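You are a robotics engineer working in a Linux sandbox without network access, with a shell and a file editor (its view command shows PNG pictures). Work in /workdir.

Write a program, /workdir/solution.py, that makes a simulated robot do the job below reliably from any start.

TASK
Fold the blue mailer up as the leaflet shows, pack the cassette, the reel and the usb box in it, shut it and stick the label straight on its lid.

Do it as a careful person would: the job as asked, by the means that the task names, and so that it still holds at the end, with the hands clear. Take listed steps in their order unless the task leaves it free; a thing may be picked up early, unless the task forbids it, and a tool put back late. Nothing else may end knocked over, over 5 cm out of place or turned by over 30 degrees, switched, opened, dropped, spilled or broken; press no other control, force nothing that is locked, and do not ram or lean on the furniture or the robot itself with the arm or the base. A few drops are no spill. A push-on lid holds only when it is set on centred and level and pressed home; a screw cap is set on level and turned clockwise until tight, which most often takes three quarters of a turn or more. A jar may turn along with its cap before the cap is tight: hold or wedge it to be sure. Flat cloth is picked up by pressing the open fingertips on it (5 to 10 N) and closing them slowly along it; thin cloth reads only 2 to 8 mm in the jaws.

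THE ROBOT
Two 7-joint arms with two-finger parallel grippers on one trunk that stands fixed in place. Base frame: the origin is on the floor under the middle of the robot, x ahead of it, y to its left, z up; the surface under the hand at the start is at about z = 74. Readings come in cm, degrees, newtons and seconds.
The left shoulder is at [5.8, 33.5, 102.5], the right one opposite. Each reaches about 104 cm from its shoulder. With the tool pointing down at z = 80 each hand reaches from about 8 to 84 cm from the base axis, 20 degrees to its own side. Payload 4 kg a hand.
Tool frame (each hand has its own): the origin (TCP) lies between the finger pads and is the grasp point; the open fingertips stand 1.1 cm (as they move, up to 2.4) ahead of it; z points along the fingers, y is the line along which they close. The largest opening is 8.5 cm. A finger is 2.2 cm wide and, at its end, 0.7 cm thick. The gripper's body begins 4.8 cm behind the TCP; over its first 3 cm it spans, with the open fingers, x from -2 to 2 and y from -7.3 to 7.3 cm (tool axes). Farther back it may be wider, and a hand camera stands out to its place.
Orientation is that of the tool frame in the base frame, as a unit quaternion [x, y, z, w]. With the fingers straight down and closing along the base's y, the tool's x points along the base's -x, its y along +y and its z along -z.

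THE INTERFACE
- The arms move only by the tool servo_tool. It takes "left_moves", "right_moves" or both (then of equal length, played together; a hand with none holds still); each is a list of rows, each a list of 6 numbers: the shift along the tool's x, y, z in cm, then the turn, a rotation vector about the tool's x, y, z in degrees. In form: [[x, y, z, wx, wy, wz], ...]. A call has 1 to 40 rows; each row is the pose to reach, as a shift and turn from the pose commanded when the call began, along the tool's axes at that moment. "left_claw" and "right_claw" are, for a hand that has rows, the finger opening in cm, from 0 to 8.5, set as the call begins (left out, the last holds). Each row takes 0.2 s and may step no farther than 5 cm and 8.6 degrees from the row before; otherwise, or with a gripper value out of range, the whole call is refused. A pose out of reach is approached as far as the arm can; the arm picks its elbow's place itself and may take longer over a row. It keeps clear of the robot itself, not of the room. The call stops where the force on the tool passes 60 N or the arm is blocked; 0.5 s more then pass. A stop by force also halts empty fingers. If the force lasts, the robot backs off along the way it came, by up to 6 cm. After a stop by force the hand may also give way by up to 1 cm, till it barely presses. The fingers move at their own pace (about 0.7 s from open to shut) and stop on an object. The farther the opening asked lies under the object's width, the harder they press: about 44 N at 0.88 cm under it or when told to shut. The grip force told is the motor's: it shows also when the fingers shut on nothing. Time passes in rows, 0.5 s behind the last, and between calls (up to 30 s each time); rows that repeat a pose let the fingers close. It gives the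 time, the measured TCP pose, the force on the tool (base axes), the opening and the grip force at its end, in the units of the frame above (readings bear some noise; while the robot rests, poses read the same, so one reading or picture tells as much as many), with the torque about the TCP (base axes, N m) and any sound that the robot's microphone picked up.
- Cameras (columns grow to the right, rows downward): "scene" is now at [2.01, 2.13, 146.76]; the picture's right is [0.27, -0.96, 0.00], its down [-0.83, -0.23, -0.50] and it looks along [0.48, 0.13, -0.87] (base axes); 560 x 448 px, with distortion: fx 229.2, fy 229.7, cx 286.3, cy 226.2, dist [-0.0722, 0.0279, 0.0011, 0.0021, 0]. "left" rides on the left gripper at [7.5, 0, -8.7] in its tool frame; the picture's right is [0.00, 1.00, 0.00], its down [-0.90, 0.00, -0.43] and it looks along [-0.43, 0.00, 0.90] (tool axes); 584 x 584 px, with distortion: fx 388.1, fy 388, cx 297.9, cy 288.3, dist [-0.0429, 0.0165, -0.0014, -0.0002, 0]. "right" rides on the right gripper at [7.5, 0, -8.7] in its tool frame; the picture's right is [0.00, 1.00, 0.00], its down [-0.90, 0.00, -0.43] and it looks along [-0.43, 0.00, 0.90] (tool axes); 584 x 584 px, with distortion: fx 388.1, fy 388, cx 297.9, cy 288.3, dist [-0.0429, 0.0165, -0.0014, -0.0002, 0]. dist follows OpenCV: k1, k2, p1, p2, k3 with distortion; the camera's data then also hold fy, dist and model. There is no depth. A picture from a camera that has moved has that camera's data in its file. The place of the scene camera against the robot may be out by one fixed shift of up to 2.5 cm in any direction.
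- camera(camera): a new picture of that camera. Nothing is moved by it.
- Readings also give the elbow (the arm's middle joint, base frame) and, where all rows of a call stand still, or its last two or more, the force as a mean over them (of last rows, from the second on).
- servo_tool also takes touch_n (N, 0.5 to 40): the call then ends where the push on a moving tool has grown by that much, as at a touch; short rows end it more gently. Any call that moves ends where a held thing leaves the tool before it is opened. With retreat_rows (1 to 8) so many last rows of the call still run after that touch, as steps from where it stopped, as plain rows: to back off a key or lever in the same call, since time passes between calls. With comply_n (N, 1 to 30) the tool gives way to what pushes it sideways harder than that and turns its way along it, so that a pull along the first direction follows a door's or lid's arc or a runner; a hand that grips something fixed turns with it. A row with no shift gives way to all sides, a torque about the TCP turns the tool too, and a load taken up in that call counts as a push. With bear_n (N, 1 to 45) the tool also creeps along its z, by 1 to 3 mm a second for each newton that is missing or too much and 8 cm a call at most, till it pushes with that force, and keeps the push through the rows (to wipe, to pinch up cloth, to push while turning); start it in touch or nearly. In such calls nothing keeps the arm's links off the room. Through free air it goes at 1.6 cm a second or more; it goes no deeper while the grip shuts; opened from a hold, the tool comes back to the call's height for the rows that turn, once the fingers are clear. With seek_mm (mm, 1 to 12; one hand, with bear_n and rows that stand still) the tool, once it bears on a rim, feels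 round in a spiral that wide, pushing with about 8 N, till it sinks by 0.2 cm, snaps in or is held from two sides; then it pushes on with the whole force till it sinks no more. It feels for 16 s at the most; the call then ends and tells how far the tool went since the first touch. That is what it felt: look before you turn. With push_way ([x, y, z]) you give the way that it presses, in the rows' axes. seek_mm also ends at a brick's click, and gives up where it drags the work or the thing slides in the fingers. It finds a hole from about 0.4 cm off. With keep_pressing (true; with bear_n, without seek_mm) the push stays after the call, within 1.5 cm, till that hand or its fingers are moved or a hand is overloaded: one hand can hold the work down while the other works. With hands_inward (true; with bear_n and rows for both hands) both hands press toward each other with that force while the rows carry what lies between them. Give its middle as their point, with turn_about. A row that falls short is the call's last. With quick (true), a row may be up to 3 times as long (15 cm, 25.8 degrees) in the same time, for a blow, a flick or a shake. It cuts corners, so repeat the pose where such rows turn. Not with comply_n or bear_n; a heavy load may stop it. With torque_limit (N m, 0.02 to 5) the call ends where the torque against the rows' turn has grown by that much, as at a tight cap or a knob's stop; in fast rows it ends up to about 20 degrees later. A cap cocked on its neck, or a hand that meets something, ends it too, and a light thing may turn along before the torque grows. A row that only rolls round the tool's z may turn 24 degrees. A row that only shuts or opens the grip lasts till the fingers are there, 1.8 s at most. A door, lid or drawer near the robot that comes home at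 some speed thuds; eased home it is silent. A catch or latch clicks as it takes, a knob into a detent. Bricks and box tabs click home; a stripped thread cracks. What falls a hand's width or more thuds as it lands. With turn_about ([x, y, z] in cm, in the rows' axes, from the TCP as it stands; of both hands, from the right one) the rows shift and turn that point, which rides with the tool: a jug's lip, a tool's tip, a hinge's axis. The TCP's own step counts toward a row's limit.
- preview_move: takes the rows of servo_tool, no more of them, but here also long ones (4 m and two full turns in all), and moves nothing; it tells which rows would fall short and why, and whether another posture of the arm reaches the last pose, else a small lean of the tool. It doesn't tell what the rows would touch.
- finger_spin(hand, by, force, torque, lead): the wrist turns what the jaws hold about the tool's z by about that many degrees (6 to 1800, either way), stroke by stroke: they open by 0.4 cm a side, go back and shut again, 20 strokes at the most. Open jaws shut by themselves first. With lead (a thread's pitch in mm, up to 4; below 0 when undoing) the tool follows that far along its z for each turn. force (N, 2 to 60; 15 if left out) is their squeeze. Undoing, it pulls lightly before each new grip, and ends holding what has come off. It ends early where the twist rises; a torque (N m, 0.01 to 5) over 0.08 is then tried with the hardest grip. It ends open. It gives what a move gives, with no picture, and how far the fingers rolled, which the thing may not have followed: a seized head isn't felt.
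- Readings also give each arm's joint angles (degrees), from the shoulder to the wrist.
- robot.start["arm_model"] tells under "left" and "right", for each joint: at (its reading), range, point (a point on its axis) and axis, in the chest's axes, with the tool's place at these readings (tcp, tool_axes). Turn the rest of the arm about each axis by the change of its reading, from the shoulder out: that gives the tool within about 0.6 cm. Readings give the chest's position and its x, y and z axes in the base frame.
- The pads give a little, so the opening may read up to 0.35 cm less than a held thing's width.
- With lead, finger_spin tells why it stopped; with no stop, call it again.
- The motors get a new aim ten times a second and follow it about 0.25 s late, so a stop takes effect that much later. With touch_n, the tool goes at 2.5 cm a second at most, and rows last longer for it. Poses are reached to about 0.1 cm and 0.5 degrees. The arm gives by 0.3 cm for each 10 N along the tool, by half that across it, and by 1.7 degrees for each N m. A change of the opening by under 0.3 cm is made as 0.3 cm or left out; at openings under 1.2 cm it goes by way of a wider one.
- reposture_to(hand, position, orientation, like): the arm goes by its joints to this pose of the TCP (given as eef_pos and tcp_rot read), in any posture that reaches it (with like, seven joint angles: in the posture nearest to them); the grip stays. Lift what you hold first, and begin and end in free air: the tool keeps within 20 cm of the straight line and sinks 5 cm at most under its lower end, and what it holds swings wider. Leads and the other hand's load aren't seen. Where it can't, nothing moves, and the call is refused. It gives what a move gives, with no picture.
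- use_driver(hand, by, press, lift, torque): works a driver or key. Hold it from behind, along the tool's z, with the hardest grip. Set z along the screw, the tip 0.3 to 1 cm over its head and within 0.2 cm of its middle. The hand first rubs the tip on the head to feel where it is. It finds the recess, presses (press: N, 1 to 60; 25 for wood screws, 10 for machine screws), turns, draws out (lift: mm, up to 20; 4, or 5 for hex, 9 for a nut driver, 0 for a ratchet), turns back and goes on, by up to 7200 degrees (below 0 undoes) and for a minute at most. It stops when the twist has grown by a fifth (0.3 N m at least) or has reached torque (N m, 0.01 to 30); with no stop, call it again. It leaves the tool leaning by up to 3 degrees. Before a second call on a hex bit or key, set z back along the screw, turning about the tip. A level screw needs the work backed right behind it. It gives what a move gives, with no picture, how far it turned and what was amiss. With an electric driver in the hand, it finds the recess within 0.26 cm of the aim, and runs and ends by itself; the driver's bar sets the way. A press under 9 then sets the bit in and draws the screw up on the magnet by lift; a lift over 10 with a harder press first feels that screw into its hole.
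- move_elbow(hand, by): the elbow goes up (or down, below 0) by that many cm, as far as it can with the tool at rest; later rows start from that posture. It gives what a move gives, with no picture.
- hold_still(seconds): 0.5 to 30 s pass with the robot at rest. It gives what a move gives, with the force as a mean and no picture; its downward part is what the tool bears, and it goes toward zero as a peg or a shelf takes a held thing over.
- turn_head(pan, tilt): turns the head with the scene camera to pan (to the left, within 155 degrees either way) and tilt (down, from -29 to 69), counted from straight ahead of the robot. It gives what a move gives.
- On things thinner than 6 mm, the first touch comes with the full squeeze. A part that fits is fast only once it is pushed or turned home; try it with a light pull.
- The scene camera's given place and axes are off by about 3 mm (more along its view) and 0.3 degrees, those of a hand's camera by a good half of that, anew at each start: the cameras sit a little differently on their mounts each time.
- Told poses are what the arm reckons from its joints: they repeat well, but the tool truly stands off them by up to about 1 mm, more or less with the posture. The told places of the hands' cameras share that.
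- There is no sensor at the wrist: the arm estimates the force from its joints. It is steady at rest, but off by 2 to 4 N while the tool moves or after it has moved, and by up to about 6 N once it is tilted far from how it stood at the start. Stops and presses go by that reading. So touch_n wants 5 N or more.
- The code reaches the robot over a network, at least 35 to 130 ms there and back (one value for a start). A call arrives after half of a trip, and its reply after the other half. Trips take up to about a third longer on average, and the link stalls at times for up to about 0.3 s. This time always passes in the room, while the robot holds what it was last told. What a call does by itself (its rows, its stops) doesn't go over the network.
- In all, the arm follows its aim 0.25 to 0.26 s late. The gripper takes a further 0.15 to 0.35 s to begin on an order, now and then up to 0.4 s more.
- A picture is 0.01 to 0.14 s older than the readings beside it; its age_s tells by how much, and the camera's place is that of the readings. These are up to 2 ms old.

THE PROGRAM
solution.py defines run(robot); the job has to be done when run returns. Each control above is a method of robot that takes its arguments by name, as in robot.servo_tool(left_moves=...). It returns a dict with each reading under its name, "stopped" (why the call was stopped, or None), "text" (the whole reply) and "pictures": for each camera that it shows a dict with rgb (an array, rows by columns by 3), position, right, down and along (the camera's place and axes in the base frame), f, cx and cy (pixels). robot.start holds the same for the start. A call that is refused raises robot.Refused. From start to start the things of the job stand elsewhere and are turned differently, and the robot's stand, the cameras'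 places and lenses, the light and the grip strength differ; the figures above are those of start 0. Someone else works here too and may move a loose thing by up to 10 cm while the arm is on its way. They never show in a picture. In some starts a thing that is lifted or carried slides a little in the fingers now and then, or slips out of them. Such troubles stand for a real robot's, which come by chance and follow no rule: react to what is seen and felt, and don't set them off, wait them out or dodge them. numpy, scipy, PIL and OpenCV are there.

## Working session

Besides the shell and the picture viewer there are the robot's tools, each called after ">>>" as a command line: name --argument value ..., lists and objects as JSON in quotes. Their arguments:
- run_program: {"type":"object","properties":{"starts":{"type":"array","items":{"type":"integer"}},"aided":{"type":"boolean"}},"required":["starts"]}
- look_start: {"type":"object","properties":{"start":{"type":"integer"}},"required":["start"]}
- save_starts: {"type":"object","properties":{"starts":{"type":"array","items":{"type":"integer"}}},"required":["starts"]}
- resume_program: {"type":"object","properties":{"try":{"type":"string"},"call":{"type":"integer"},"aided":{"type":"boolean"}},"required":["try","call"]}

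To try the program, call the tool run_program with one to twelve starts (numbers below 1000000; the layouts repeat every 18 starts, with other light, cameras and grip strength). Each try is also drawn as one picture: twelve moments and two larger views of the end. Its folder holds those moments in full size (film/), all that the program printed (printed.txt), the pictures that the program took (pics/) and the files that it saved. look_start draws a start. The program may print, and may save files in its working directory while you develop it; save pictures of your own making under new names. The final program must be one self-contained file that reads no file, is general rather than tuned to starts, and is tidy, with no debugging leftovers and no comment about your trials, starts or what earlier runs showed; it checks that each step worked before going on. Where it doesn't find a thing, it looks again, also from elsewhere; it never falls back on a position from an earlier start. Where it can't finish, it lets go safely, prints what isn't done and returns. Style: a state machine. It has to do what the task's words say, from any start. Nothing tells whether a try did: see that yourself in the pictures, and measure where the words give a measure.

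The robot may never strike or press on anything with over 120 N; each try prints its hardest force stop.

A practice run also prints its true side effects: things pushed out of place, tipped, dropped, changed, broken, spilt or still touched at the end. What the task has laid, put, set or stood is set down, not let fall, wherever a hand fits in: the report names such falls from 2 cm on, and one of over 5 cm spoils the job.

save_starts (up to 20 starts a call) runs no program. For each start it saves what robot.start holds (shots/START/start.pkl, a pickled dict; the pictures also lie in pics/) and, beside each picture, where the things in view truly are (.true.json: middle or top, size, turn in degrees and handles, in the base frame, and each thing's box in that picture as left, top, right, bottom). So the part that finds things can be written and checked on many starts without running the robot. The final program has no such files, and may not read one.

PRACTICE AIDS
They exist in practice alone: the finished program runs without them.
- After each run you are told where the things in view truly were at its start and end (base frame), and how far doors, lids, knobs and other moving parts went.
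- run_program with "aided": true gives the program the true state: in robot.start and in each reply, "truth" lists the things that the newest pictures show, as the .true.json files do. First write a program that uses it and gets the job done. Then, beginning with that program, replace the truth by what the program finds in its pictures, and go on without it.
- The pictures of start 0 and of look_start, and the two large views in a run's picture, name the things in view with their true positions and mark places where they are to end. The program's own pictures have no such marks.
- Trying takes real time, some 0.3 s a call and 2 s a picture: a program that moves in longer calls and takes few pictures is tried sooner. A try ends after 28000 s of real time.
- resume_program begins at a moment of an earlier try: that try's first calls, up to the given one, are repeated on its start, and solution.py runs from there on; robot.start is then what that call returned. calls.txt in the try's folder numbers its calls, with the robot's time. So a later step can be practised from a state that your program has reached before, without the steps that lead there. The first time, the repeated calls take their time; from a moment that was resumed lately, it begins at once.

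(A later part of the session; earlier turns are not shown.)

```bash
cd /workdir/src; cat e_table.py f_plan.py
```

```text
CELL = 0.5
GRID = np.stack(np.meshgrid(np.arange(12, 102, CELL), np.arange(-68, 60, CELL), [TABLE], indexing='ij'), -1)[:, :, 0]


def disc(radius):
    n = 2 * round(radius / CELL) + 1
    return cv2.getStructuringElement(cv2.MORPH_ELLIPSE, (n, n))


def morph(mask, how, radius):
    return cv2.morphologyEx(mask.astype(np.uint8), how, disc(radius)) > 0


def rectangle(length, width):
    return np.array([(-1, -1), (1, -1), (1, 1), (-1, 1)]) * (length / 2, width / 2)


ITEM_HEIGHT = 1.6
ITEMS = {'usb box': rectangle(8.0, 4.2), 'cassette': rectangle(7.4, 5.2),
         'reel': np.array([2.7 * heading(a)[:2] for a in range(0, 360, 20)])}
LABEL = rectangle(10.0, 9.1)
LABEL_HEIGHT = 7.5
FEEDER = rectangle(12.0, 14.2) + (0, 2.5)


def edge_map(view, patch, blur):
    """The edges that a view shows on a level patch: their doubled direction, with a length from 0 to 1."""
    soft = cv2.GaussianBlur(np.sqrt(view.plan(view.rgb, patch)), (0, 0), blur)
    gx, gy = (cv2.Sobel(soft, cv2.CV_32F, *d) * blur for d in ((1, 0), (0, 1)))
    form = np.stack([(gx * gx - gy * gy).sum(2), 2 * (gx * gy).sum(2)], -1)
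    size = np.linalg.norm(form, axis=2, keepdims=True) + 1e-6
    seen = cv2.resize(view.shows(patch[::8, ::8]).astype(np.float32), soft.shape[:2])[..., None]
    peak = cv2.dilate(size, np.ones((5, 5), np.uint8))[..., None]
    return form / (peak + 6) * (peak / (peak + 100)) ** 0.25 * seen


def fit_slab(views, outline, thickness, near, reach, yaws):
    """Where about this point of its top face a slab best lies on the views' edges: middle, turn and score."""
    at, out = (np.c_[a, np.zeros(len(a))] for a in along_outline(outline, 0.6))
    size = reach + 3 + np.linalg.norm(outline, axis=1).max()
    span = np.arange(-size, size, 0.1)
    patch = np.stack(np.meshgrid(span, span, [0.0]), -1)[:, :, 0] + near
    middle, yaw = np.zeros(3), 0
    for blur, half, step, turns in ((2.0, reach, 0.3, yaws), (1.0, 0.4, 0.1, range(-5, 6)), (1.0, 0.1, 0.033, np.arange(-1, 1.1, 0.25))):
        maps = [edge_map(view, patch, blur) for view in views]
        offsets = np.arange(-half, half + 1e-6, step)
        places = middle + np.stack(np.meshgrid(offsets, offsets, [0.0]), -1).reshape(-1, 3)
        best = []
        for a in yaw + np.asarray(turns, float):
            R, score = turn(UP, a), 0
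            nx, ny, _ = (normals := out @ R.T).T
            for view, edges in zip(views, maps):
                read = lambda points: sample(edges, ((places[:, None] + points)[..., :2] + size) / 0.1)
                along = lambda e: np.maximum(e[..., 0] * (nx * nx - ny * ny) + e[..., 1] * 2 * nx * ny, 0)
                top = at @ R.T
                back = (view.eye - near - middle - top) * thickness / (view.eye[2] - near[2] + thickness)
                rim = top + back * ((back * normals).sum(1, keepdims=True) > 0)
                score += (0.75 * along(read(rim)) + 0.25 * along(read(top)) - 0.5 * along(read(rim + (0.3 + 0.3 * blur) * normals))).mean(1)
            best.append((score.max() / len(views), a, score.argmax()))
        score, yaw, k = max(best)
        middle = places[k]
    return near + middle, yaw, float(score)


def footprint(mailer):
    """Which points of the table the flat blank covers."""
    R, t = mailer.frame()
    return np.any([depth_in(outline, (GRID - t) @ R) > -0.3 for *_, outline in PANELS.values()], 0)


def fit_item(views, name, near, reach):
    return fit_slab(views, ITEMS[name], ITEM_HEIGHT, near, reach, [0] if name == 'reel' else range(0, 180, 6))


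class Table:
    """The table's borders and the large things on it, found around the flat blank."""

    def __init__(self, view, mailer):
        blank = footprint(mailer)
        self.around = morph(blank, cv2.MORPH_DILATE, 5) & ~morph(blank, cv2.MORPH_DILATE, 1.5)
        bare, blue, dim = self.colours(view)
        x, y = GRID[..., 0], GRID[..., 1]
        top = morph(bare, cv2.MORPH_OPEN, 1) | blank
        self.near = x[np.argmax(top[:, abs(y[0] - mailer.y) < 30].mean(1) > 0.5), 0] + 1
        self.right = y[0, np.argmax(top[(x[:, 0] > self.near) & (x[:, 0] < self.near + 40)].mean(0) > 0.5)] + 0.3
        fence = blue & (dim > 0.3) & ~blank
        self.far = x[np.argmax(fence[:, (y[0] > self.right + 2) & (y[0] < self.right + 40)].mean(1) > 0.6), 0] - 0.3
        self.inside = (x > self.near + 1) & (x < self.far - 1.2) & (y > self.right + 0.5)
        taken = self.patches(~bare & ~(blank & blue))
        _, part, stats, _ = cv2.connectedComponentsWithStats(taken.astype(np.uint8))
        self.large = taken & ((stats[part, 4] * CELL ** 2 > 170) | (stats[part, 0] + stats[part, 2] == len(y[0])))
        self.label = self.label_place(view)
        if self.label:
            R, middle = turn(UP, self.label[1]), self.label[0]
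            feeder = depth_in(FEEDER, (GRID - middle) @ R) > 0
            self.large |= feeder | (taken & np.isin(part, part[feeder]) & (y > y[feeder].min()))

    def places(self):
        """Where the mailer is best worked on: flat, and once its right side is done."""
        left, x = GRID[self.large][:, 1].min(), min(max(47, self.near + 14.5), self.far - 29.6)
        y = ramp(x, (44, 47), (-3, -1))
        return Mailer(x, min(y, left - 28.5), -88), Mailer(max(min(47.5, x + 1), self.near + 9.5), min(y, left - 35), -90)

    def colours(self, view, level=GRID):
        """Where the view shows bare table, where blue, and how much dimmer than the table it is."""
        tone, blue = np.log(view.plan(view.rgb, level) + 8), view.plan(view.blue, level) > 0.7
        change = np.median(np.log(view.plan(view.rgb, GRID)[self.around] + 8), 0) - tone
        paler, dim = change @ (-1, 1, 0), change[..., 1]
        gap = np.percentile(paler[(paler > 0.04) & (dim < 0.5) & ~blue], 25)
        return (paler < 0.6 * gap) & (dim < 0.9) & ~blue, blue, dim

    def patches(self, mask):
        return morph(morph(morph(mask & self.inside, cv2.MORPH_OPEN, 0.5), cv2.MORPH_CLOSE, 1), cv2.MORPH_OPEN, 1)

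    def label_place(self, view):
        """The middle and turn of the label, a patch of white with the feeder's dark top behind it, or None."""
        level = GRID + LABEL_HEIGHT * UP
        bare, blue, dim = self.colours(view, level)
        paper, dark = (~bare & ~blue & (dim < 0.35)).astype(np.float32), (dim > 0.7).astype(np.float32)
        score = cv2.blur(paper, (15, 15)) * cv2.dilate(cv2.blur(dark, (13, 5), anchor=(6, 0)), np.ones((15, 9), np.uint8), anchor=(4, 0))
        score -= cv2.blur(paper, (41, 41))
        score[~self.inside | (GRID[..., 0] > self.far - 20)] = 0
        fits = []
        for _ in range(3):
            near = level.reshape(-1, 3)[score.argmax()]
            fits.append(fit_slab([view], LABEL, 0, near, 4, range(-134, -45, 4)))
            score[np.linalg.norm(level - near, axis=2) < 7] = 0
        middle, yaw, score = max(fits, key=lambda fit: fit[2])
        return (middle, yaw) if score > 0.3 else None

    def spots(self, view, mailer, least):
        """The places where small things lie, the plainest first."""
        bare, blue, _ = self.colours(view)
        small = self.patches(~bare & ~blue) & ~morph(self.large, cv2.MORPH_DILATE, 2)
        if mailer.folds['back'] > 45:
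            small[small] = ~covered(mailer.frames(), view.eye, GRID[small], -1e3)
        mass, spots = cv2.GaussianBlur(small.astype(np.float32), (0, 0), 1.8 / CELL), []
        while mass.max() > least and len(spots) < 7:
            spots.append(GRID.reshape(-1, 3)[mass.argmax()])
            mass[np.linalg.norm(GRID - spots[-1], axis=2) < 5.5] = 0
        return spots


def blank_gaps(zones=()):
    """For points in the mailer's frame, on a grid 0.25 cm fine: how far they lie outside the flat blank and these zones."""
    free = np.ones((480, 480), np.uint8)
    for outline in [panel[3] for panel in PANELS.values()] + list(zones):
        cv2.fillPoly(free, [np.round(outline * 4 + 240).astype(np.int32)], 0)
    return (cv2.distanceTransform(free, cv2.DIST_L2, 5) - cv2.distanceTransform(1 - free, cv2.DIST_L2, 5)) / 4


PIVOT = vec(0, 5.5, 0)
NOOK = vec(15.1, 7.05, 0)
NOOKS = [NOOK * (a, b, 1) for a in (-1, 1) for b in (-1, 1)]
SWEPT = blank_gaps([rectangle(4, 4.4) + nook[:2] for nook in NOOKS])
WORKED = blank_gaps([rectangle(66, 8.5) + (0, 0.75), rectangle(36, 20), rectangle(17, 9) + (15, 25), rectangle(18, 6) + (0, -14)])
AROUND_BOX = rectangle(37, 20) + (0, 2)


def gaps(shape, path, points):
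    """How near each point comes to the blank along a path, given as rows of the pivot's x and y and the yaw."""
    a = np.radians(path[:, 2:])
    dx, dy = points[:, 0] - path[:, :1], points[:, 1] - path[:, 1:2]
    local = np.stack([np.cos(a) * dx + np.sin(a) * dy, np.cos(a) * dy - np.sin(a) * dx], -1) + PIVOT[:2]
    i, j = np.moveaxis(np.clip(np.round(local * 4).astype(int) + 240, 0, 479), -1, 0)
    return shape[j, i].min(0)


def work_gaps(places, points):
    """How far points lie from where the hands work, on the flat blank at the first place and on the box at the second."""
    R, t = places[1].frame()
    return np.minimum(gaps(WORKED, pivot_of(places[0])[None], points), -depth_in(AROUND_BOX, (points[:, :2] - t[:2]) @ R[:2, :2]))


def pivot_of(mailer):
    return vec(*mailer.point(*PIVOT)[:2], mailer.yaw)


def mailer_at(pivot):
    return Mailer(*(pivot[:2] - (turn(UP, pivot[2]) @ PIVOT)[:2]), pivot[2])


def rim_of(name, middle, yaw):
    """Points along an item's border as it lies on the table."""
    return along_outline(ITEMS[name], 1.0)[0] @ turn(UP, yaw)[:2, :2].T + middle[:2]


def rides(mailer, middle):
    """Whether an item lies on the middle of the flat blank, where it goes along with it."""
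    R, t = mailer.frame()
    return depth_in(rectangle(10, 32) + (0, 8), (middle - t) @ R) > 0


def stroke(path):
    """The nook for the right hand (the left takes the opposite one) with which the hands get farthest along a path, and how far."""
    best = 0, NOOK
    c, s = np.cos(np.radians(path[:, 2])), np.sin(np.radians(path[:, 2]))
    for nook in NOOKS:
        good, ys = True, []
        for hand, side in SIDE.items():
            X, Y, _ = side * nook - PIVOT
            x, y = path[:, 0] + c * X - s * Y, path[:, 1] + s * X + c * Y
            span = np.array([5.8 - x, -33.5 * side - y])
            camera = wrap(path[:, 2] - 90 * side * np.sign(nook[1]), 90 * side)
            good &= (abs(np.hypot(*span) - 49.2) < 22.3) & (twist(hand, span, camera) < 178) & (abs(camera - 90 * side) < 118)
            ys.append(y)
        good &= ys[0] - ys[1] > 8
        best = max(best, (int(np.argmin(np.r_[good, False])), nook), key=lambda pair: pair[0])
    return best


def plan_slide(mailer, goal, table, items):
    """A path that shifts, turns and shifts the flat blank to the goal, and the items that lie in its way."""
    start, end = pivot_of(mailer), pivot_of(goal)
    fence = np.c_[np.full(80, table.far), table.right + np.arange(80)]
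    fixed = np.vstack([GRID[table.large & ~morph(table.large, cv2.MORPH_ERODE, 0.5)][::2, :2], fence])
    room = np.minimum(gaps(SWEPT, np.array([start, end]), fixed) - 0.3, 1.0)
    spots = [start[:2], end[:2]] + [(x, y) for x in np.arange(table.near + 16, table.far - 20, 2) for y in np.arange(table.right + 18, 12, 2)]
    angle = wrap(end[2] - start[2])
    plans = []
    for spot in spots:
        for by in [angle] + [angle - math.copysign(360, angle)] * int(abs(angle) > 100):
            corners = [start, vec(*spot, start[2]), vec(*spot, start[2] + by), vec(*end[:2], start[2] + by)]
            legs = [np.linspace(a, b, math.ceil(np.linalg.norm((b - a) * (1, 1, 0.4)) / 1.2) + 1)[1:] for a, b in zip(corners, corners[1:])]
            path = np.vstack([start, *legs])
            done = strokes = 0
            while done < len(path) - 1 and strokes < 4:
                done, strokes = done + max(stroke(path[done:])[0] - 1, 0), strokes + 1
            if done == len(path) - 1:
                hit = [name for name, item in items.items() if gaps(SWEPT, path, rim_of(name, *item)).min() < 0.8 and not rides(mailer, item[0])]
                plans.append((len(path) + 15 * strokes + 25 * len(hit) + 300 * (room - gaps(SWEPT, path, fixed)).clip(0).max(), path, hit))
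    if not plans:
        raise Failed('no way was found to turn the blank')
    return min(plans, key=lambda plan: plan[0])[1:]


def parking_places(name, path, places, table, items):
    """The middles and turns with which an item lies out of the way of this path, the best first: those clear of the work too."""
    points, blank = GRID[table.inside], mailer_at(path[0])
    room = np.min([gaps(SWEPT, path[::2], points), points[:, 1] - table.right + 0.3]
                  + [-depth_in(ITEMS[n], (points - middle) @ turn(UP, yaw)) - 1.2 for n, (middle, yaw) in items.items() if n != name], 0)
    both, found = np.zeros((*GRID.shape[:2], 2), np.float32), []
    both[table.inside] = np.c_[room, work_gaps(places, points) + 0.3].clip(max=2)
    for yaw in 0, 90:
        size = np.ceil(abs(ITEMS[name] @ turn(UP, yaw)[:2, :2].T).max(0) / CELL).astype(int)
        free, work = np.moveaxis(cv2.erode(both, np.ones(2 * size - 1, np.uint8)), -1, 0)
        good = (free >= 1) & (GRID[..., 0] < table.far - 6) & (GRID[..., 1] < places[0].y)
        score = np.minimum(free, work) - 0.02 * np.linalg.norm(GRID - items[name][0], axis=2)
        found += [(s, middle + ITEM_HEIGHT * UP, yaw) for s, middle in zip(score[good], GRID[good])]
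    found = [place[1:] for place in sorted(found, key=lambda place: -place[0])[:6000:3]]
    aboard = [blank.point(0, y, ITEM_HEIGHT + CARD) for y in (0, 10, 20)] if len(path) > 1 else []
    return found + [(p, yaw) for p in aboard for yaw in (0, 90) if all(np.linalg.norm(p - middle) > 9 for middle, _ in items.values())]


def clearance(pose, opening, solids):
    """The least gap between a gripper and solids given as (middle, yaw, half sizes)."""
    balls = gripper_balls(pose, opening)
    gap = lambda middle, yaw, half: np.linalg.norm((abs((balls[:, :3] - middle) @ turn(UP, yaw)) - half).clip(0), axis=1)
    return min((gap(*solid) - balls[:, 3]).min() for solid in solids) + 0.6


def item_width(name):
    return float(np.ptp(ITEMS[name][:, 1]))


def holding(middle, yaw, pitch, roll, name):
    """The pose for the fingers on an item's long sides, with the camera at this yaw and the wrist pitched toward it."""
    R = turn(UP, yaw) @ tool(pitch, roll, 0)
    low = vec(middle[0], middle[1], middle[2] - ITEM_HEIGHT + 0.3 + 1.1 * abs(R[2, 0]) + 3 * abs(R[2, 1]))
    return low - tip_length(item_width(name)) * R[:, 2], R


def grasp_fault(name, middle, grasp, solids):
    """How badly the right hand gets at an item with this camera yaw, pitch and roll: under 20 where it can."""
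    camera, pitch, roll = grasp
    p, R = holding(middle, *grasp, name)
    span = arm_span('right', (p, R))
    gap = min(clearance((p - up * R[:, 2], R), item_width(name) + 1.8, solids) for up in (0, 4, 8))
    wound = max(0, -60 - camera, twist('right', span, camera) - 182)
    return 20 * (max(0, 0.4 - gap) + max(0, abs(np.linalg.norm(span) - 49) - 22)) + 2 * wound + abs(roll) + 0.3 * pitch + 0.02 * abs(camera - 150)


def best_grasp(name, middle, yaw, solids, pitches=(4, 11, 18, 25), rolls=(0, -7, 7), worst=30):
    """The camera's yaw, the pitch and the roll with which the right hand best takes an item, or None."""
    cameras = range(-30, 210, 30) if name == 'reel' else (wrap(yaw, 70), wrap(yaw + 180, 70))
    grasps = [(camera, pitch, roll) for camera in cameras for pitch in pitches for roll in rolls]
    fault, grasp = min((grasp_fault(name, middle, grasp, solids), grasp) for grasp in grasps)
    return grasp if fault < worst else None


LABEL_AT = vec(2.0, 0, 6.65)


def label_grip(middle, yaw, skew, roll=0.0, out=0.0):
    """The right hand's pose, from the side, with its fingertips on the near right corner of a label that lies so."""
    L = turn(UP, yaw)
    R = L @ turn((1, 0, 0), roll) @ turn(UP, skew) @ tool(80, 0, -90)
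    return middle + L @ vec(3.6, -3.4, 0) - (tip_length(0) + out) * R[:, 2], R
```

```bash
cd /workdir/src; cat x_hook.py fake2.py; cat ../dev/sum.py; ls ../runs | tail -30; ls ../dev
```

```text
# ---- development hook: logs, truth comparison, resume
import pickle, zlib, base64, sys, time, traceback
OPT = dict(override=False, stop=None, resume=None, fails=2, watch=())
NAMES = {'back wall': 'back', 'front wall': 'front', 'tuck flap': 'tuck'}
for _h in SIDE:
    NAMES.update({f'{_h} outer wall': f'{_h} outer', f'{_h} wall top': f'{_h} top', f'{_h} inner wall': f'{_h} inner', f'{_h} lid wing': f'{_h} wing'})
PIV = {'back': (0, 5.65), 'front': (0, -5.65), 'left outer': (-9.32, 0), 'right outer': (9.32, 0)}
def short(n): return ''.join(w[0] for w in n.split()).upper() if ' ' in n else n
def true_mailer(T, old):
    m = T['blue mailer']; src = [(0, 0)]; dst = [m['centre'][:2]]
    for n, q in PIV.items():
        if n in T: src.append(q); dst.append(T[n]['pivot'][:2])
    src = np.array(src, float); dst = np.array(dst, float)
    s = src - src.mean(0); d = dst - dst.mean(0); a0 = math.radians(m['yaw'])
    a = math.degrees(math.atan2((s[:, 0] * d[:, 1] - s[:, 1] * d[:, 0]).sum() + 60 * math.sin(a0), (s * d).sum() + 60 * math.cos(a0)))
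    c = dst.mean(0) - turn(UP, a)[:2, :2] @ src.mean(0)
    return Mailer(c[0], c[1], wrap(a, old.yaw), {**old.folds, **{n: t['now'] for n, t in T.items() if n in PANELS and 'now' in t}})
class Spy:
    def __init__(s, robot, first):
        s.robot, s.start, s.Refused, s.n, s.servo, s.T, s.when, s.lines, s.t, s.job = robot, robot.start, robot.Refused, first, first, {}, {}, [], 0, None
    def log(s, *a): s.lines.append(' '.join(map(str, a)))
    def fresh(s, since): return {k: v for k, v in s.T.items() if s.when[k] >= since}
    def __getattr__(s, name):
        def call(**k):
            f = sys._getframe(1); chain = []
            while f:
                if f.f_code.co_name in Job.__dict__ or f.f_code.co_name in Worker.__dict__: chain.append(f'{f.f_code.co_name}:{f.f_lineno}')
                f = f.f_back
            s.n += 1
            try: r = getattr(s.robot, name)(**k)
            except s.Refused as e: s.log(' ', s.n, name, 'REFUSED', e); raise
            was = dict(s.T)
            for t in r.get('truth') or []:
                n = t['name'].replace('blue mailer ', ''); n = NAMES.get(n, n); s.T[n] = t; s.when[n] = s.n
            if name != 'camera' and 'left_eef_pos' in r:
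                s.servo, s.t = s.n, r['time_s']; j = lambda v, d=0: ','.join(f'{x:.{d}f}' for x in v)
                hs = [h for h in SIDE if h + '_moves' in k or np.linalg.norm(r[h + '_wrist_force']) > 8 or k.get('hand') == h]
                ch = ' '.join(f"{short(n)}={t['now']:.{int(n in OPT['watch'])}f}" for n, t in s.T.items() if 'now' in t and n in was and abs(t['now'] - was[n]['now']) > (0.25 if n in OPT['watch'] else 1.5))
                ch += ''.join(f" {short(n)}@{j(t['centre'], 1)},{t.get('yaw')}t{t.get('tilt')}" for n, t in s.T.items() if n not in PANELS and 'centre' in t and n in was
                              and (np.linalg.norm(vec(*t['centre']) - was[n]['centre']) > 0.25 or abs(t.get('yaw', 0) - was[n].get('yaw', 0)) > 1.5))
                s.log(' ', s.n, f'{s.t:.0f}s', '<'.join(chain[:2]), ' '.join(f"{h[0]}[{j(r[h + '_eef_pos'], 1)}]F[{j(r[h + '_wrist_force'])}]w{r[h + '_gripper_width']:.2f}g{r[h + '_grip_force']:.0f}" + (f"T[{j(r[h + '_torque'], 2)}]" if OPT['watch'] else '') for h in hs),
                      '|', ch, r['stopped'] or '', ' '.join(re.findall('heard.*|.*out of reach.*', r['text']))[:150])
                s.joints.append((s.n, r['left_joint angles'], r['right_joint angles']))
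            return r
        return call
real_run = run
def run(robot):
    res = OPT['resume'] and pickle.loads(zlib.decompress(base64.b64decode(OPT['resume'])))
    spy = Spy(robot, res['call'] if res else 0); spy.joints = []; spy.fails = 0; looks, states, G = [], [], globals()
    view0, find0, init0, items0 = Worker.view, G['find_mailer'], Worker.__init__, Worker.find_items
    def init(self, robot):
        init0(self, robot); spy.job = self
    def view(self, camera):
        v = view0(self, camera); v.call = spy.n; looks.append(dict(kind='view', call=spy.n, camera=camera, balls=v.balls, trims={k: t.copy() for k, t in self.trims.items()}, by=sys._getframe(1).f_code.co_name, T=spy.fresh(spy.n))); return v
    def find(views, before, changed, fixed):
        t0 = time.process_time(); err = None
        try: M = find0(views, before, changed, fixed)
        except Failed as e: M, err = before.folded(changed), e
        T = spy.fresh(views[0].call); pack = lambda m: (m.x, m.y, m.yaw, dict(m.folds))
        rec = dict(kind='look', calls=[v.call for v in views], guess=pack(before), changed=dict(changed), fixed=set(fixed), found=pack(M), T=T, state=states[-1]['state'] if states else None); looks.append(rec)
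        line = f'LOOK {views[0].call} {M.x:.1f},{M.y:.1f},{M.yaw:.1f} ' + ' '.join(f'{short(n)}={a:.0f}' for n, a in M.folds.items() if abs(a) > 0.6 and n not in fixed) + f' cpu{time.process_time() - t0:.1f} {err or ""}'
        if 'blue mailer' in T:
            W = true_mailer(T, M); rec['true'] = pack(W)
            bad = {n: W.folds[n] - M.folds[n] for n in PANELS if abs(W.folds[n] - M.folds[n]) > 2.5 and n not in fixed}
            line += f' || off {W.x - M.x:.2f},{W.y - M.y:.2f},{W.yaw - M.yaw:.1f} ' + ' '.join(f'{short(n)}{d:+.0f}' for n, d in bad.items())
            if err or max(abs(W.x - M.x), abs(W.y - M.y), abs(W.yaw - M.yaw) / 4) > 0.4 or any(abs(d) > 10 for d in bad.values()):
                line += ' BAD'
                if OPT['override']: M, err = W, None
        spy.log(line)
        if err: raise err
        return M
    def find_items(self):
        n0 = spy.n; items0(self); T = spy.fresh(n0)
        spy.log('ITEMS', *[f"{short(n)}:{m[0]:.1f},{m[1]:.1f},{a:.0f}" + (f"(off {T[n]['centre'][0] - m[0]:.1f},{T[n]['centre'][1] - m[1]:.1f},{wrap(T[n]['yaw'] - a, 0, 180) * (n != 'reel'):.0f})" if n in T else '') for n, (m, a) in self.items.items()])
    Worker.__init__, Worker.view, G['find_mailer'], Worker.find_items = init, view, find, find_items
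    def save():
        open('log.txt', 'w').write('\n'.join(spy.lines) + '\n'); pickle.dump(dict(looks=looks, states=states, joints=spy.joints, T=spy.T), open('dev.pkl', 'wb'))
    def traced(name, fn):
        def step(self, *args):
            if res and not states:
                self.trims.update(res['trims']); self.mailer = Mailer(*res['mailer']); self.table = Table.__new__(Table); self.table.__dict__.update(pickle.loads(zlib.decompress(res['table'])))
                self.places = self.table.places(); self.__dict__.update(res['rest']); states.append(res)
                self.scene = self.view('scene') if res['state'][0] in ('arrange', 'pack') else None
                return (getattr(self, res['state'][0]), *res['state'][1:])
            M = self.mailer; raw = args; args = tuple(a for a in args if isinstance(a, str))
            states.append(dict(call=spy.servo, state=(name, *args), trims={k: t.copy() for k, t in self.trims.items()}, mailer=M and (M.x, M.y, M.yaw, dict(M.folds)), table=self.table and zlib.compress(pickle.dumps(self.table.__dict__)),
                               rest=pickle.loads(pickle.dumps({k: v for k, v in self.__dict__.items() if k not in ('hands', 'trims', 'mailer', 'table', 'places', 'scene')}))))
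            spy.log('STATE', len(states) - 1, name, *args, f'call {spy.servo} t {spy.t:.0f}'); save()
            if OPT['stop'] and ' '.join((name, *args)).startswith(OPT['stop']): return None
            try: return fn(self, *raw)
            except (Failed, robot.Refused) as e:
                spy.log('FAILED', e); spy.fails += 1
                if spy.fails > OPT['fails']: print(e); return None
                raise
        step.__doc__ = fn.__doc__; step.__name__ = name
        return step
    for name, fn in list(Job.__dict__.items()):
        if callable(fn) and fn.__doc__ and fn.__doc__[0].islower(): setattr(Job, name, traced(name, fn))
    try: real_run(spy)
    except Exception: spy.log(traceback.format_exc()); print(traceback.format_exc()[-400:])
    finally: save()
"""Runs the whole state machine on a kinematic stand-in: python3 fake2.py LAYOUT [state names to report]"""
import sys, pickle, runpy, types, inspect, numpy as np
sys.path.insert(0,'/workdir/src')
from fake import *
import os; ENV=os.environ.get('ENV')
class Fake2(Fake):
    def __init__(s,G,n):
        L=pickle.load(open('/workdir/dev/layouts.pkl','rb'))[n]; Fake.__init__(s,G,n,G['Mailer'](*L['M'])); s.L=L; T=L['T']; s.grip={'left':0,'right':0}
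        s.items={k:(np.array([*T[k]['centre'][:2],T[k]['centre'][2]+.8]),T[k]['yaw']) for k in G['ITEMS']}; s.quiet=False
        s.leaf=T.get('leaflet') or dict(centre={6:[73,55,87],7:[78,50,87]}[n],yaw=-90)
    def reply(s):
        r=Fake.reply(s)
        for h in s.arm: r[h+'_elbow']=s.arm[h].fk(s.q[h])[2][3]; r[h+'_grip_force']=20
        for h in s.arm:
            if s.w[h]==0.3: r[h+'_gripper_width']=0.9
        r['text']='heard: click'; return r
    def note(s,k,v):
        if ENV and not (k[1] in ('FENCE','FEEDER','LEAFLET','UNREACHED','near','far','joint','pole','table','reel','usb box','cassette') or (s.M.folds['lid']>80 and k[0]!='hands' and s.pose['right'][0][1]>s.M.y)): return
        Fake.note(s,k,v)
    def turn_head(s,**k): return {}
    def reposture_to(s,hand,position,orientation,like):
        s.pose[hand]=np.array(position),Rot.from_quat(orientation).as_matrix(); s.q[hand]=s.arm[hand].ik(*s.pose[hand],np.radians(like))[0]; return s.reply()
    def extra(s,h,W,names):
        G=s.G; t=s.L['table']; T=s.L['T']; out={}
        def box(c,yaw,half): d=abs((W-c)@G['turn'](G['UP'],yaw))-half; return np.linalg.norm(d.clip(0),axis=1)+np.minimum(d.max(1),0)
        out['FENCE']=box(np.array([t['far']+1,t['right']+100,74]),0,np.array([1,100,11.3]))
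        out['FEEDER']=box(np.array(T['label feeder']['centre']),T['label feeder']['yaw'],np.array([6,5.9,3.75]))
        P=(W-[*s.leaf['centre'][:2],74])@G['turn'](G['UP'],s.leaf['yaw']); u=unit([11.65,27.5]); a=(P[:,1]+9.65)*u[0]+P[:,2]*u[1]; n=(P[:,1]+9.65)*u[1]-P[:,2]*u[0]
        d=abs(np.c_[P[:,0],a-15,n-1.5])-[21,15,1.5]; out['LEAFLET']=np.linalg.norm(d.clip(0),axis=1)+np.minimum(d.max(1),0)
        for k,(m,yaw) in s.job.items.items(): out[k]=box(m-[0,0,.8],yaw,np.array([*G['ITEMS'][k].max(0),.8]))+(0.8 if k=='reel' else 0)
        for k,d in out.items(): i=d.argmin(); s.note((h,k,names[i].replace('pad','tip')),d[i])
def main(n,only):
    G=runpy.run_path('/workdir/solution.py')['Job'].survey.__globals__; f=Fake2(G,n); Mailer=G['Mailer']; Job=G['Job']; Hands=G['Hands']
    for name in('tip_at','face_push','edge_push'):
        def wrapf(fn):
            def g(self,*a,**k):
                r=fn(self,*a,**k); f.states[tuple(np.round(r[0],2))]=self; return r
            return g
        setattr(Mailer,name,wrapf(getattr(Mailer,name)))
    old=Hands.pushing
    def pushing(self,hand,pose,force):
        r=old(self,hand,pose,force); f.give[hand][tuple(np.round(r[0],2))]=r[0]-pose[0]; return r
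    Hands.pushing=pushing; Hands.load=lambda self,h: -12*unit(self.aim[h][0]*[1,1,0]*0+[f.job.mailer.x,f.job.mailer.y,0]-self.aim[h][0]*[1,1,0])
    def press(self,hand,pose,way,force): self.go(hand,self.pushing(hand,pose,force*way)); return pose[0]
    Hands.press=press
    move=Hands.move
    def moved(self,*a,**k):
        fr=[x for x in inspect.stack(0) if x.function in Job.__dict__]; name=fr[0].function if fr else '?'
        f.check=not only or any(x.function in only for x in fr)
        r=move(self,*a,**k)
        sub=[x for x in inspect.stack(0) if x.function in G['Worker'].__dict__]
        if f.check: f.report(f"{name}{'>'+sub[-1].function if sub else ''}:{fr[0].lineno if fr else ''}")
        f.log={}; return r
    Hands.move=moved
    def survey(self):
        f.job=self; self.go_home(); self.mailer=f.M; t=G['Table'].__new__(G['Table']); t.__dict__.update(f.L['table']); self.table=t; t.label_place=lambda v:t.label; self.places=t.places(); return self.arrange,
    def find_items(self):
        f.items.update(self.items); self.go_home(); self.items={k:v for k,v in f.items.items() if k not in self.packed}; self.scene=1
    Job.label_on_lid=lambda self,h:(np.zeros(3),0)
    Job.survey=survey; Job.find_items=find_items; Job.view=lambda self,c:1
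    def find(views,guess,changed,fixed): f.M=guess.folded({**changed,'base':0}); return f.M
    slide=Job.slide
    def slid(self,path):
        old=self.mailer; f.items.update(self.items); slide(self,path); M=self.mailer
        f.items={k:((M.point(*((m-old.point(0,0))@old.frame()[0])),y+M.yaw-old.yaw) if G['rides'](old,m) else (m,y)) for k,(m,y) in f.items.items()}
    Job.slide=slid
    look=Job.look
    def looked(self): f.M=self.mailer.folded({**self.expected,'base':0}); look(self)
    Job.look=looked; G['find_mailer']=find
    G['fit_item']=lambda views,name,near,reach:(*f.job.items[name],1)
    G['fit_slab']=lambda views,o,th,near,reach,yaws:(near,float(np.median(yaws)),0 if reach==0.6 else 1)
    run=G.get('real_run',G['run']); run(f); print('time',round(f.t))
if __name__=='__main__':
    for n in sys.argv[1].split(','): print('LAYOUT',n); main(int(n),sys.argv[2:])
"""python3 dev/sum.py 048 : one block per start"""
import sys,glob,re,os,pickle
for d in sorted(glob.glob(f'/workdir/runs/{sys.argv[1]}*')):
    if not os.path.exists(d+'/log.txt'): print(d,'no log'); continue
    L=open(d+'/log.txt').read().split('\n'); seq=[]; notes=[]
    for l in L:
        if l.startswith('STATE'):
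            w=l.split(); nm=' '.join(w[2:-4]); t=w[-1]
            if seq and seq[-1][0]==nm: seq[-1][1]+=1
            else: seq.append([nm,1,w[1]])
        elif l.startswith('FAILED') or 'Error' in l: notes.append(f'#{w[1]} '+l[:170])
        elif l.endswith('BAD'): notes.append(f'#{w[1]} {nm} '+l[:9]+l[l.index('cpu'):][:130])
        elif l.startswith('ITEMS') and (len(l.split(':'))<4 and 'pack' not in nm or any(abs(float(x))>0.7 for m in re.findall(r'off ([-\d.]+),([-\d.]+)',l) for x in m)): notes.append(f'#{w[1]} '+l[:170])
    n=int(d.split('start')[1])
    print(os.path.basename(d),f'L{n%18} t={t} last={seq[-1][0]}#{w[1]} |',' '.join(f'{a}#{i}x{k}' for a,k,i in seq if k>2))
    for x in notes[:8]: print('    ',x)
045_start24
045_start25
045_start26
045_start27
045_start28
045_start29
046_start6
047_start30
047_start32
047_start37
047_start40
047_start42
047_start45
048_start48
048_start49
048_start50
048_start51
048_start52
048_start53
048_start56
048_start62
049_start51
050_start51
051_start51
052_start51
053_start51
054_start51
055_start51
056_start51
057_start51
cal.pkl
e1.py
e2.py
e3.py
e4.py
e5.py
e6.py
e7.py
ear1.py
geo.py
kin.py
lab1.py
layouts.pkl
lib0.py
libx.py
llib.py
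look1.py
look2.py
ortho.py
plan1.py
sheet.py
show.py
sum.py
topview.py
v1.py
v2.py
v3.py
v4.py
v5.py
vlib.py
```

```bash
cd /workdir/src; cat fake.py | cut -c1-260; cd ../runs; grep -n "out of reach" 048_start49/log.txt | head -3 | cut -c1-330; grep -n "out of reach" 048_start56/log.txt | head -3 | cut -c1-330
```

```text
"""Offline stand-in: checks rows, reach and clearances of a program (dev only)."""
import pickle, sys, math, numpy as np, cv2, runpy
from scipy.spatial.transform import Rotation as Rot
from scipy.spatial import cKDTree
def unit(v): v=np.asarray(v,float); return v/np.linalg.norm(v)
exec(open('/workdir/dev/kin.py').read())
def boxpts(x0,x1,y0,y1,z0,z1,d=0.8):
    g=[np.linspace(a,b,max(2,int((b-a)/d)+2)) for a,b in((x0,x1),(y0,y1),(z0,z1))]
    P=np.stack(np.meshgrid(*g,indexing='ij'),-1); m=np.ones(P.shape[:3],bool); m[1:-1,1:-1,1:-1]=False
    return P[m]
_c={}
def cloud(w):
    w=round(w,1)
    if w in _c: return _c[w]
    tip=math.sqrt(5.715**2-(w/2-0.53)**2)-3.3; out={}
    yk,zk=np.interp(w,[0,4,8.5],[6.2,6.7,7.4]),np.interp(w,[0,4,8.5],[-6.1,-7,-8.8])
    for s,n in((1,'+'),(-1,'-')):
        out['pad'+n]=boxpts(-1.1,1.1,w/2,w/2+.75,tip-3.7,tip,0.5)*[1,s,1]
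        line=[(w/2+1,tip-3.6),(w/2+2.7,tip-4.1),(w/2+3.1,tip-4.6),(yk,zk+.4),(yk-.5,zk-.6),(3.9,-8.8)]
        L=np.vstack([np.linspace(a,b,7) for a,b in zip(line,line[1:])])
        inner=np.linspace((w/2+.5,tip-3.6),(1.3,-7),7)
        out['link'+n]=np.vstack([[(x,s*y,z) for y,z in L for x in(-1.4,0,1.4)],[(x,s*y,z) for y,z in inner for x in(-2,0,2)]])
    out['palm']=np.vstack([boxpts(-1.8,1.8,-2,2,-6,-4.7),boxpts(-1.8,1.8,-3.8,3.8,-9.5,-7.5)])
    out['body']=np.array([(3.9*math.cos(a),3.9*math.sin(a),z) for a in np.linspace(0,6.28,25) for z in np.arange(-9.7,-30,-1.0)])
    out['cam']=boxpts(6.7,10.2,-1.6,1.6,-11.5,-8); out['vis']=boxpts(3,8.5,-4.5,4.5,-17,-13.5); out['box']=boxpts(-5.2,-3.9,-2,2,-12,-8)
    u=np.random.RandomState(0).randn(300,3); out['wrist']=6*u/np.linalg.norm(u,axis=1)[:,None]+[0,0,-31]
    names=np.concatenate([[k]*len(v) for k,v in out.items()]); _c[w]=np.vstack(list(out.values())),names
    return _c[w]
def poly_dist(P,poly):
    a=poly; b=np.roll(poly,-1,0); e=b-a; d=P[:,None,:2]-a; t=np.clip((d*e).sum(-1)/(e*e).sum(-1),0,1)
    dist=np.linalg.norm(d-t[...,None]*e,axis=-1).min(1); cr=e[:,0]*d[...,1]-e[:,1]*d[...,0]
    inside=(cr>=0).all(1)|(cr<=0).all(1); dz=np.abs(P[:,2]-.15)-.15
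    return np.where(inside,dz,np.hypot(dist,np.maximum(dz,0)))
def clearance(G,M,p,R,w):
    C,names=cloud(w); W=C@R.T+p; out={}
    for n,(par,at,ax,poly) in G['PANELS'].items():
        F,t=M.frame(n); d=poly_dist((W-t)@F,poly)
        for m in (np.char.startswith(names,'pad'),~np.char.startswith(names,'pad')):
            i=np.flatnonzero(m)[d[m].argmin()]; out[n,names[i]]=d[i]
    m=~np.char.startswith(names,'pad'); i=np.flatnonzero(m)[W[m,2].argmin()]; out['table',names[i]]=W[i,2]-74
    return out
class Fake:
    class Refused(Exception): pass
    def __init__(s,G,start,M):
        s.G=G; s.start=pickle.load(open(f'/workdir/shots/{start}/start.pkl','rb')); s.M=M; s.t=0
        s.arm={h:Arm(s.start['arm_model'][h],np.array(s.start['chest position'])) for h in('left','right')}
        s.q={h:s.arm[h].q0.copy() for h in s.arm}; s.w={h:8.5 for h in s.arm}
        s.pose={h:(np.array(s.start[h+'_eef_pos']),Rot.from_quat(s.start[h+'_tcp_rot']).as_matrix()) for h in s.arm}
        s.log={}; s.states={}; s.where={}; s.give={'left':{},'right':{}}
    def reply(s):
        r={'stopped':None,'text':'','time_s':s.t,'pictures':{}}
        for h,(p,R) in s.pose.items():
            r.update({h+'_eef_pos':p,h+'_tcp_rot':Rot.from_matrix(R).as_quat(),h+'_wrist_force':[0,0,0],h+'_gripper_width':s.w[h],h+'_joint angles':np.degrees(s.q[h]).round().tolist(),h+'_grip_force':0})
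        return r
    def note(s,k,v):
        if v<s.log.get(k,1e9):
            s.log[k]=v; h=k[0] if k[0] in s.pose else 'left'; p,R=s.pose[h]; F,t=s.M.frame(); s.where[k]=np.round((p+2.39*R[:,2]-t)@F,1).tolist()
    def servo_tool(s,**a):
        base=dict(s.pose); n=len(a.get('left_moves') or a['right_moves']); s.t+=0.2*n+0.6
        for h in s.arm:
            if a.get(h+'_claw') is not None: s.w[h]=a[h+'_claw']
        for i in range(n):
            for h in s.arm:
                if h+'_moves' not in a: continue
                r=np.array(a[h+'_moves'][i]); p0,R0=base[h]; p=p0+R0@r[:3]; R=R0@Rot.from_rotvec(r[3:],degrees=True).as_matrix()
                dp=np.linalg.norm(p-s.pose[h][0]); da=np.degrees(Rot.from_matrix(R.T@s.pose[h][1]).magnitude())
                if dp>5 or da>(24 if not any(r[:5]) else 8.6): print('   ROW TOO LONG',h,dp,da)
                s.pose[h]=p,R
                q,e=s.arm[h].ik(p,R,s.q[h],iters=4,bias=0.3); q,e=s.arm[h].ik(p,R,q); s.q[h]=q
                if e>0.01: s.note((h,'UNREACHED',''),-e)
                lim=s.arm[h].lim; m=np.degrees(np.minimum(q-lim[:,0],lim[:,1]-q)); j=m.argmin(); s.note((h,'joint',str(j+1)),m[j]/10)
                wr=p-31*R[:,2]; d=np.linalg.norm(wr-s.arm[h].pt[1]); s.note((h,'far',''),(73-d)/3); s.note((h,'near',''),(d-24)/3); s.note((h,'pole',''),(np.hypot(*wr[:2])-10)/3)
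                k=tuple(np.round(p,2))
                if k in s.states: s.M=s.states[k]; s.keyed=True
                else: s.keyed=False
            W={}
            if not getattr(s,'check',True): continue
            for h in s.arm:
                p,R=s.pose[h]; p=p-s.give.get(h,{}).get(tuple(np.round(p,2)),0); W[h]=cloud(s.w[h])[0]@R.T+p
                if h+'_moves' not in a and i and not s.keyed: continue
                if p[2]<104:
                    for k,d in clearance(s.G,s.M,p,R,s.w[h]).items(): s.note((h,*k),d)
                if hasattr(s,'extra'): s.extra(h,W[h],cloud(s.w[h])[1])
            d,j=cKDTree(W['left']).query(W['right']); i=d.argmin(); s.note(('hands',cloud(s.w['left'])[1][j[i]],cloud(s.w['right'])[1][i]),d[i]-1)
        return s.reply()
    def hold_still(s,seconds): s.t+=seconds; return s.reply()
    def camera(s,camera): return {'pictures':{camera:None}}
    def report(s,tag):
        seen=s.__dict__.setdefault('seen',{})
        items=[(k,v) for k,v in sorted(s.log.items()) if v<(-0.25 if k[2].startswith('pad') else 1.0 if k[0]=='hands' else 0.45) and abs(seen.get(k,99)-v)>0.06]
        if items: print(f'{s.t:.0f} {tag}:',', '.join(f"{k[0][0]}:{k[1]}/{k[2]} {v:.1f}{str(s.where[k]).replace(' ','') if v<0.2 else ''}" for k,v in items))
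        if s.log: s.seen=s.log
        s.log={}
def main(start,x,y,yaw,folds=None,entry='run'):
    G=runpy.run_path('/workdir/solution.py'); G=G['run'].__globals__; Mailer=G['Mailer']
    f=Fake(G,start,Mailer(x,y,yaw,folds))
    for name in('tip_at','face_push','edge_push'):
        def wrapf(fn):
            def g(self,*a,**k):
                r=fn(self,*a,**k); f.states[tuple(np.round(r[0],2))]=self; return r
            return g
        setattr(Mailer,name,wrapf(getattr(Mailer,name)))
    old=G['Hands'].pushing
    def pushing(self,hand,pose,force):
        r=old(self,hand,pose,force); f.give[hand][tuple(np.round(r[0],2))]=r[0]-pose[0]; return r
    G['Hands'].pushing=pushing
    G['FAKE']=f; G['show']=lambda b,tag: f.report(tag)
    G['true_box']=lambda b,old=None: Mailer(x,y,yaw,old.folds if old else folds)
    G[entry](f); f.report('end')
if __name__=='__main__':
    main(6,*map(float,sys.argv[1:4]),eval(sys.argv[4]) if len(sys.argv)>4 else None)
71:  79 147s pry:1078<open_up:1231 l[40.1,-7.4,82.9]F[-9,2,1]w0.0 r[61.1,-6.0,76.6]F[4,-1,23]w0.0 | LO=2 front=9 back=18 BM@52.5,-9.3,75.9,-87.0t18  left hand out of reach, approached as far as the arm can: row 9 (row 9: the arm would meet the other arm; short by 1.1 cm and 0.0 degrees)
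72:FAILED the left hand was stopped: out of reach
74:  80 148s back_off:1125<recover:1668 l[40.1,-7.4,82.9]F[-9,2,1]w0.0 r[61.1,-6.0,76.6]F[4,-1,23]w0.0 |   left hand out of reach, approached as far as the arm can: row 1 (row 1: the arm would meet the other arm; short by 1.8 cm and 0.0 degrees)
106:  116 267s hold:1050<back_wall:1272 l[39.0,2.2,86.0]F[1,-0,0]w0.0 |   left hand out of reach, approached as far as the arm can: row 9 (row 9: the arm would meet the robot's body; short by 0.5 cm and 2.0 degrees)
107:FAILED the left hand was stopped: out of reach
109:  117 269s back_off:1125<recover:1668 l[37.3,2.5,88.0]F[-1,1,0]w0.0 |   left hand out of reach, approached as far as the arm can: row 2 (row 2: the arm would meet the robot's body; short by 0.9 cm and 0.0 degrees)
```

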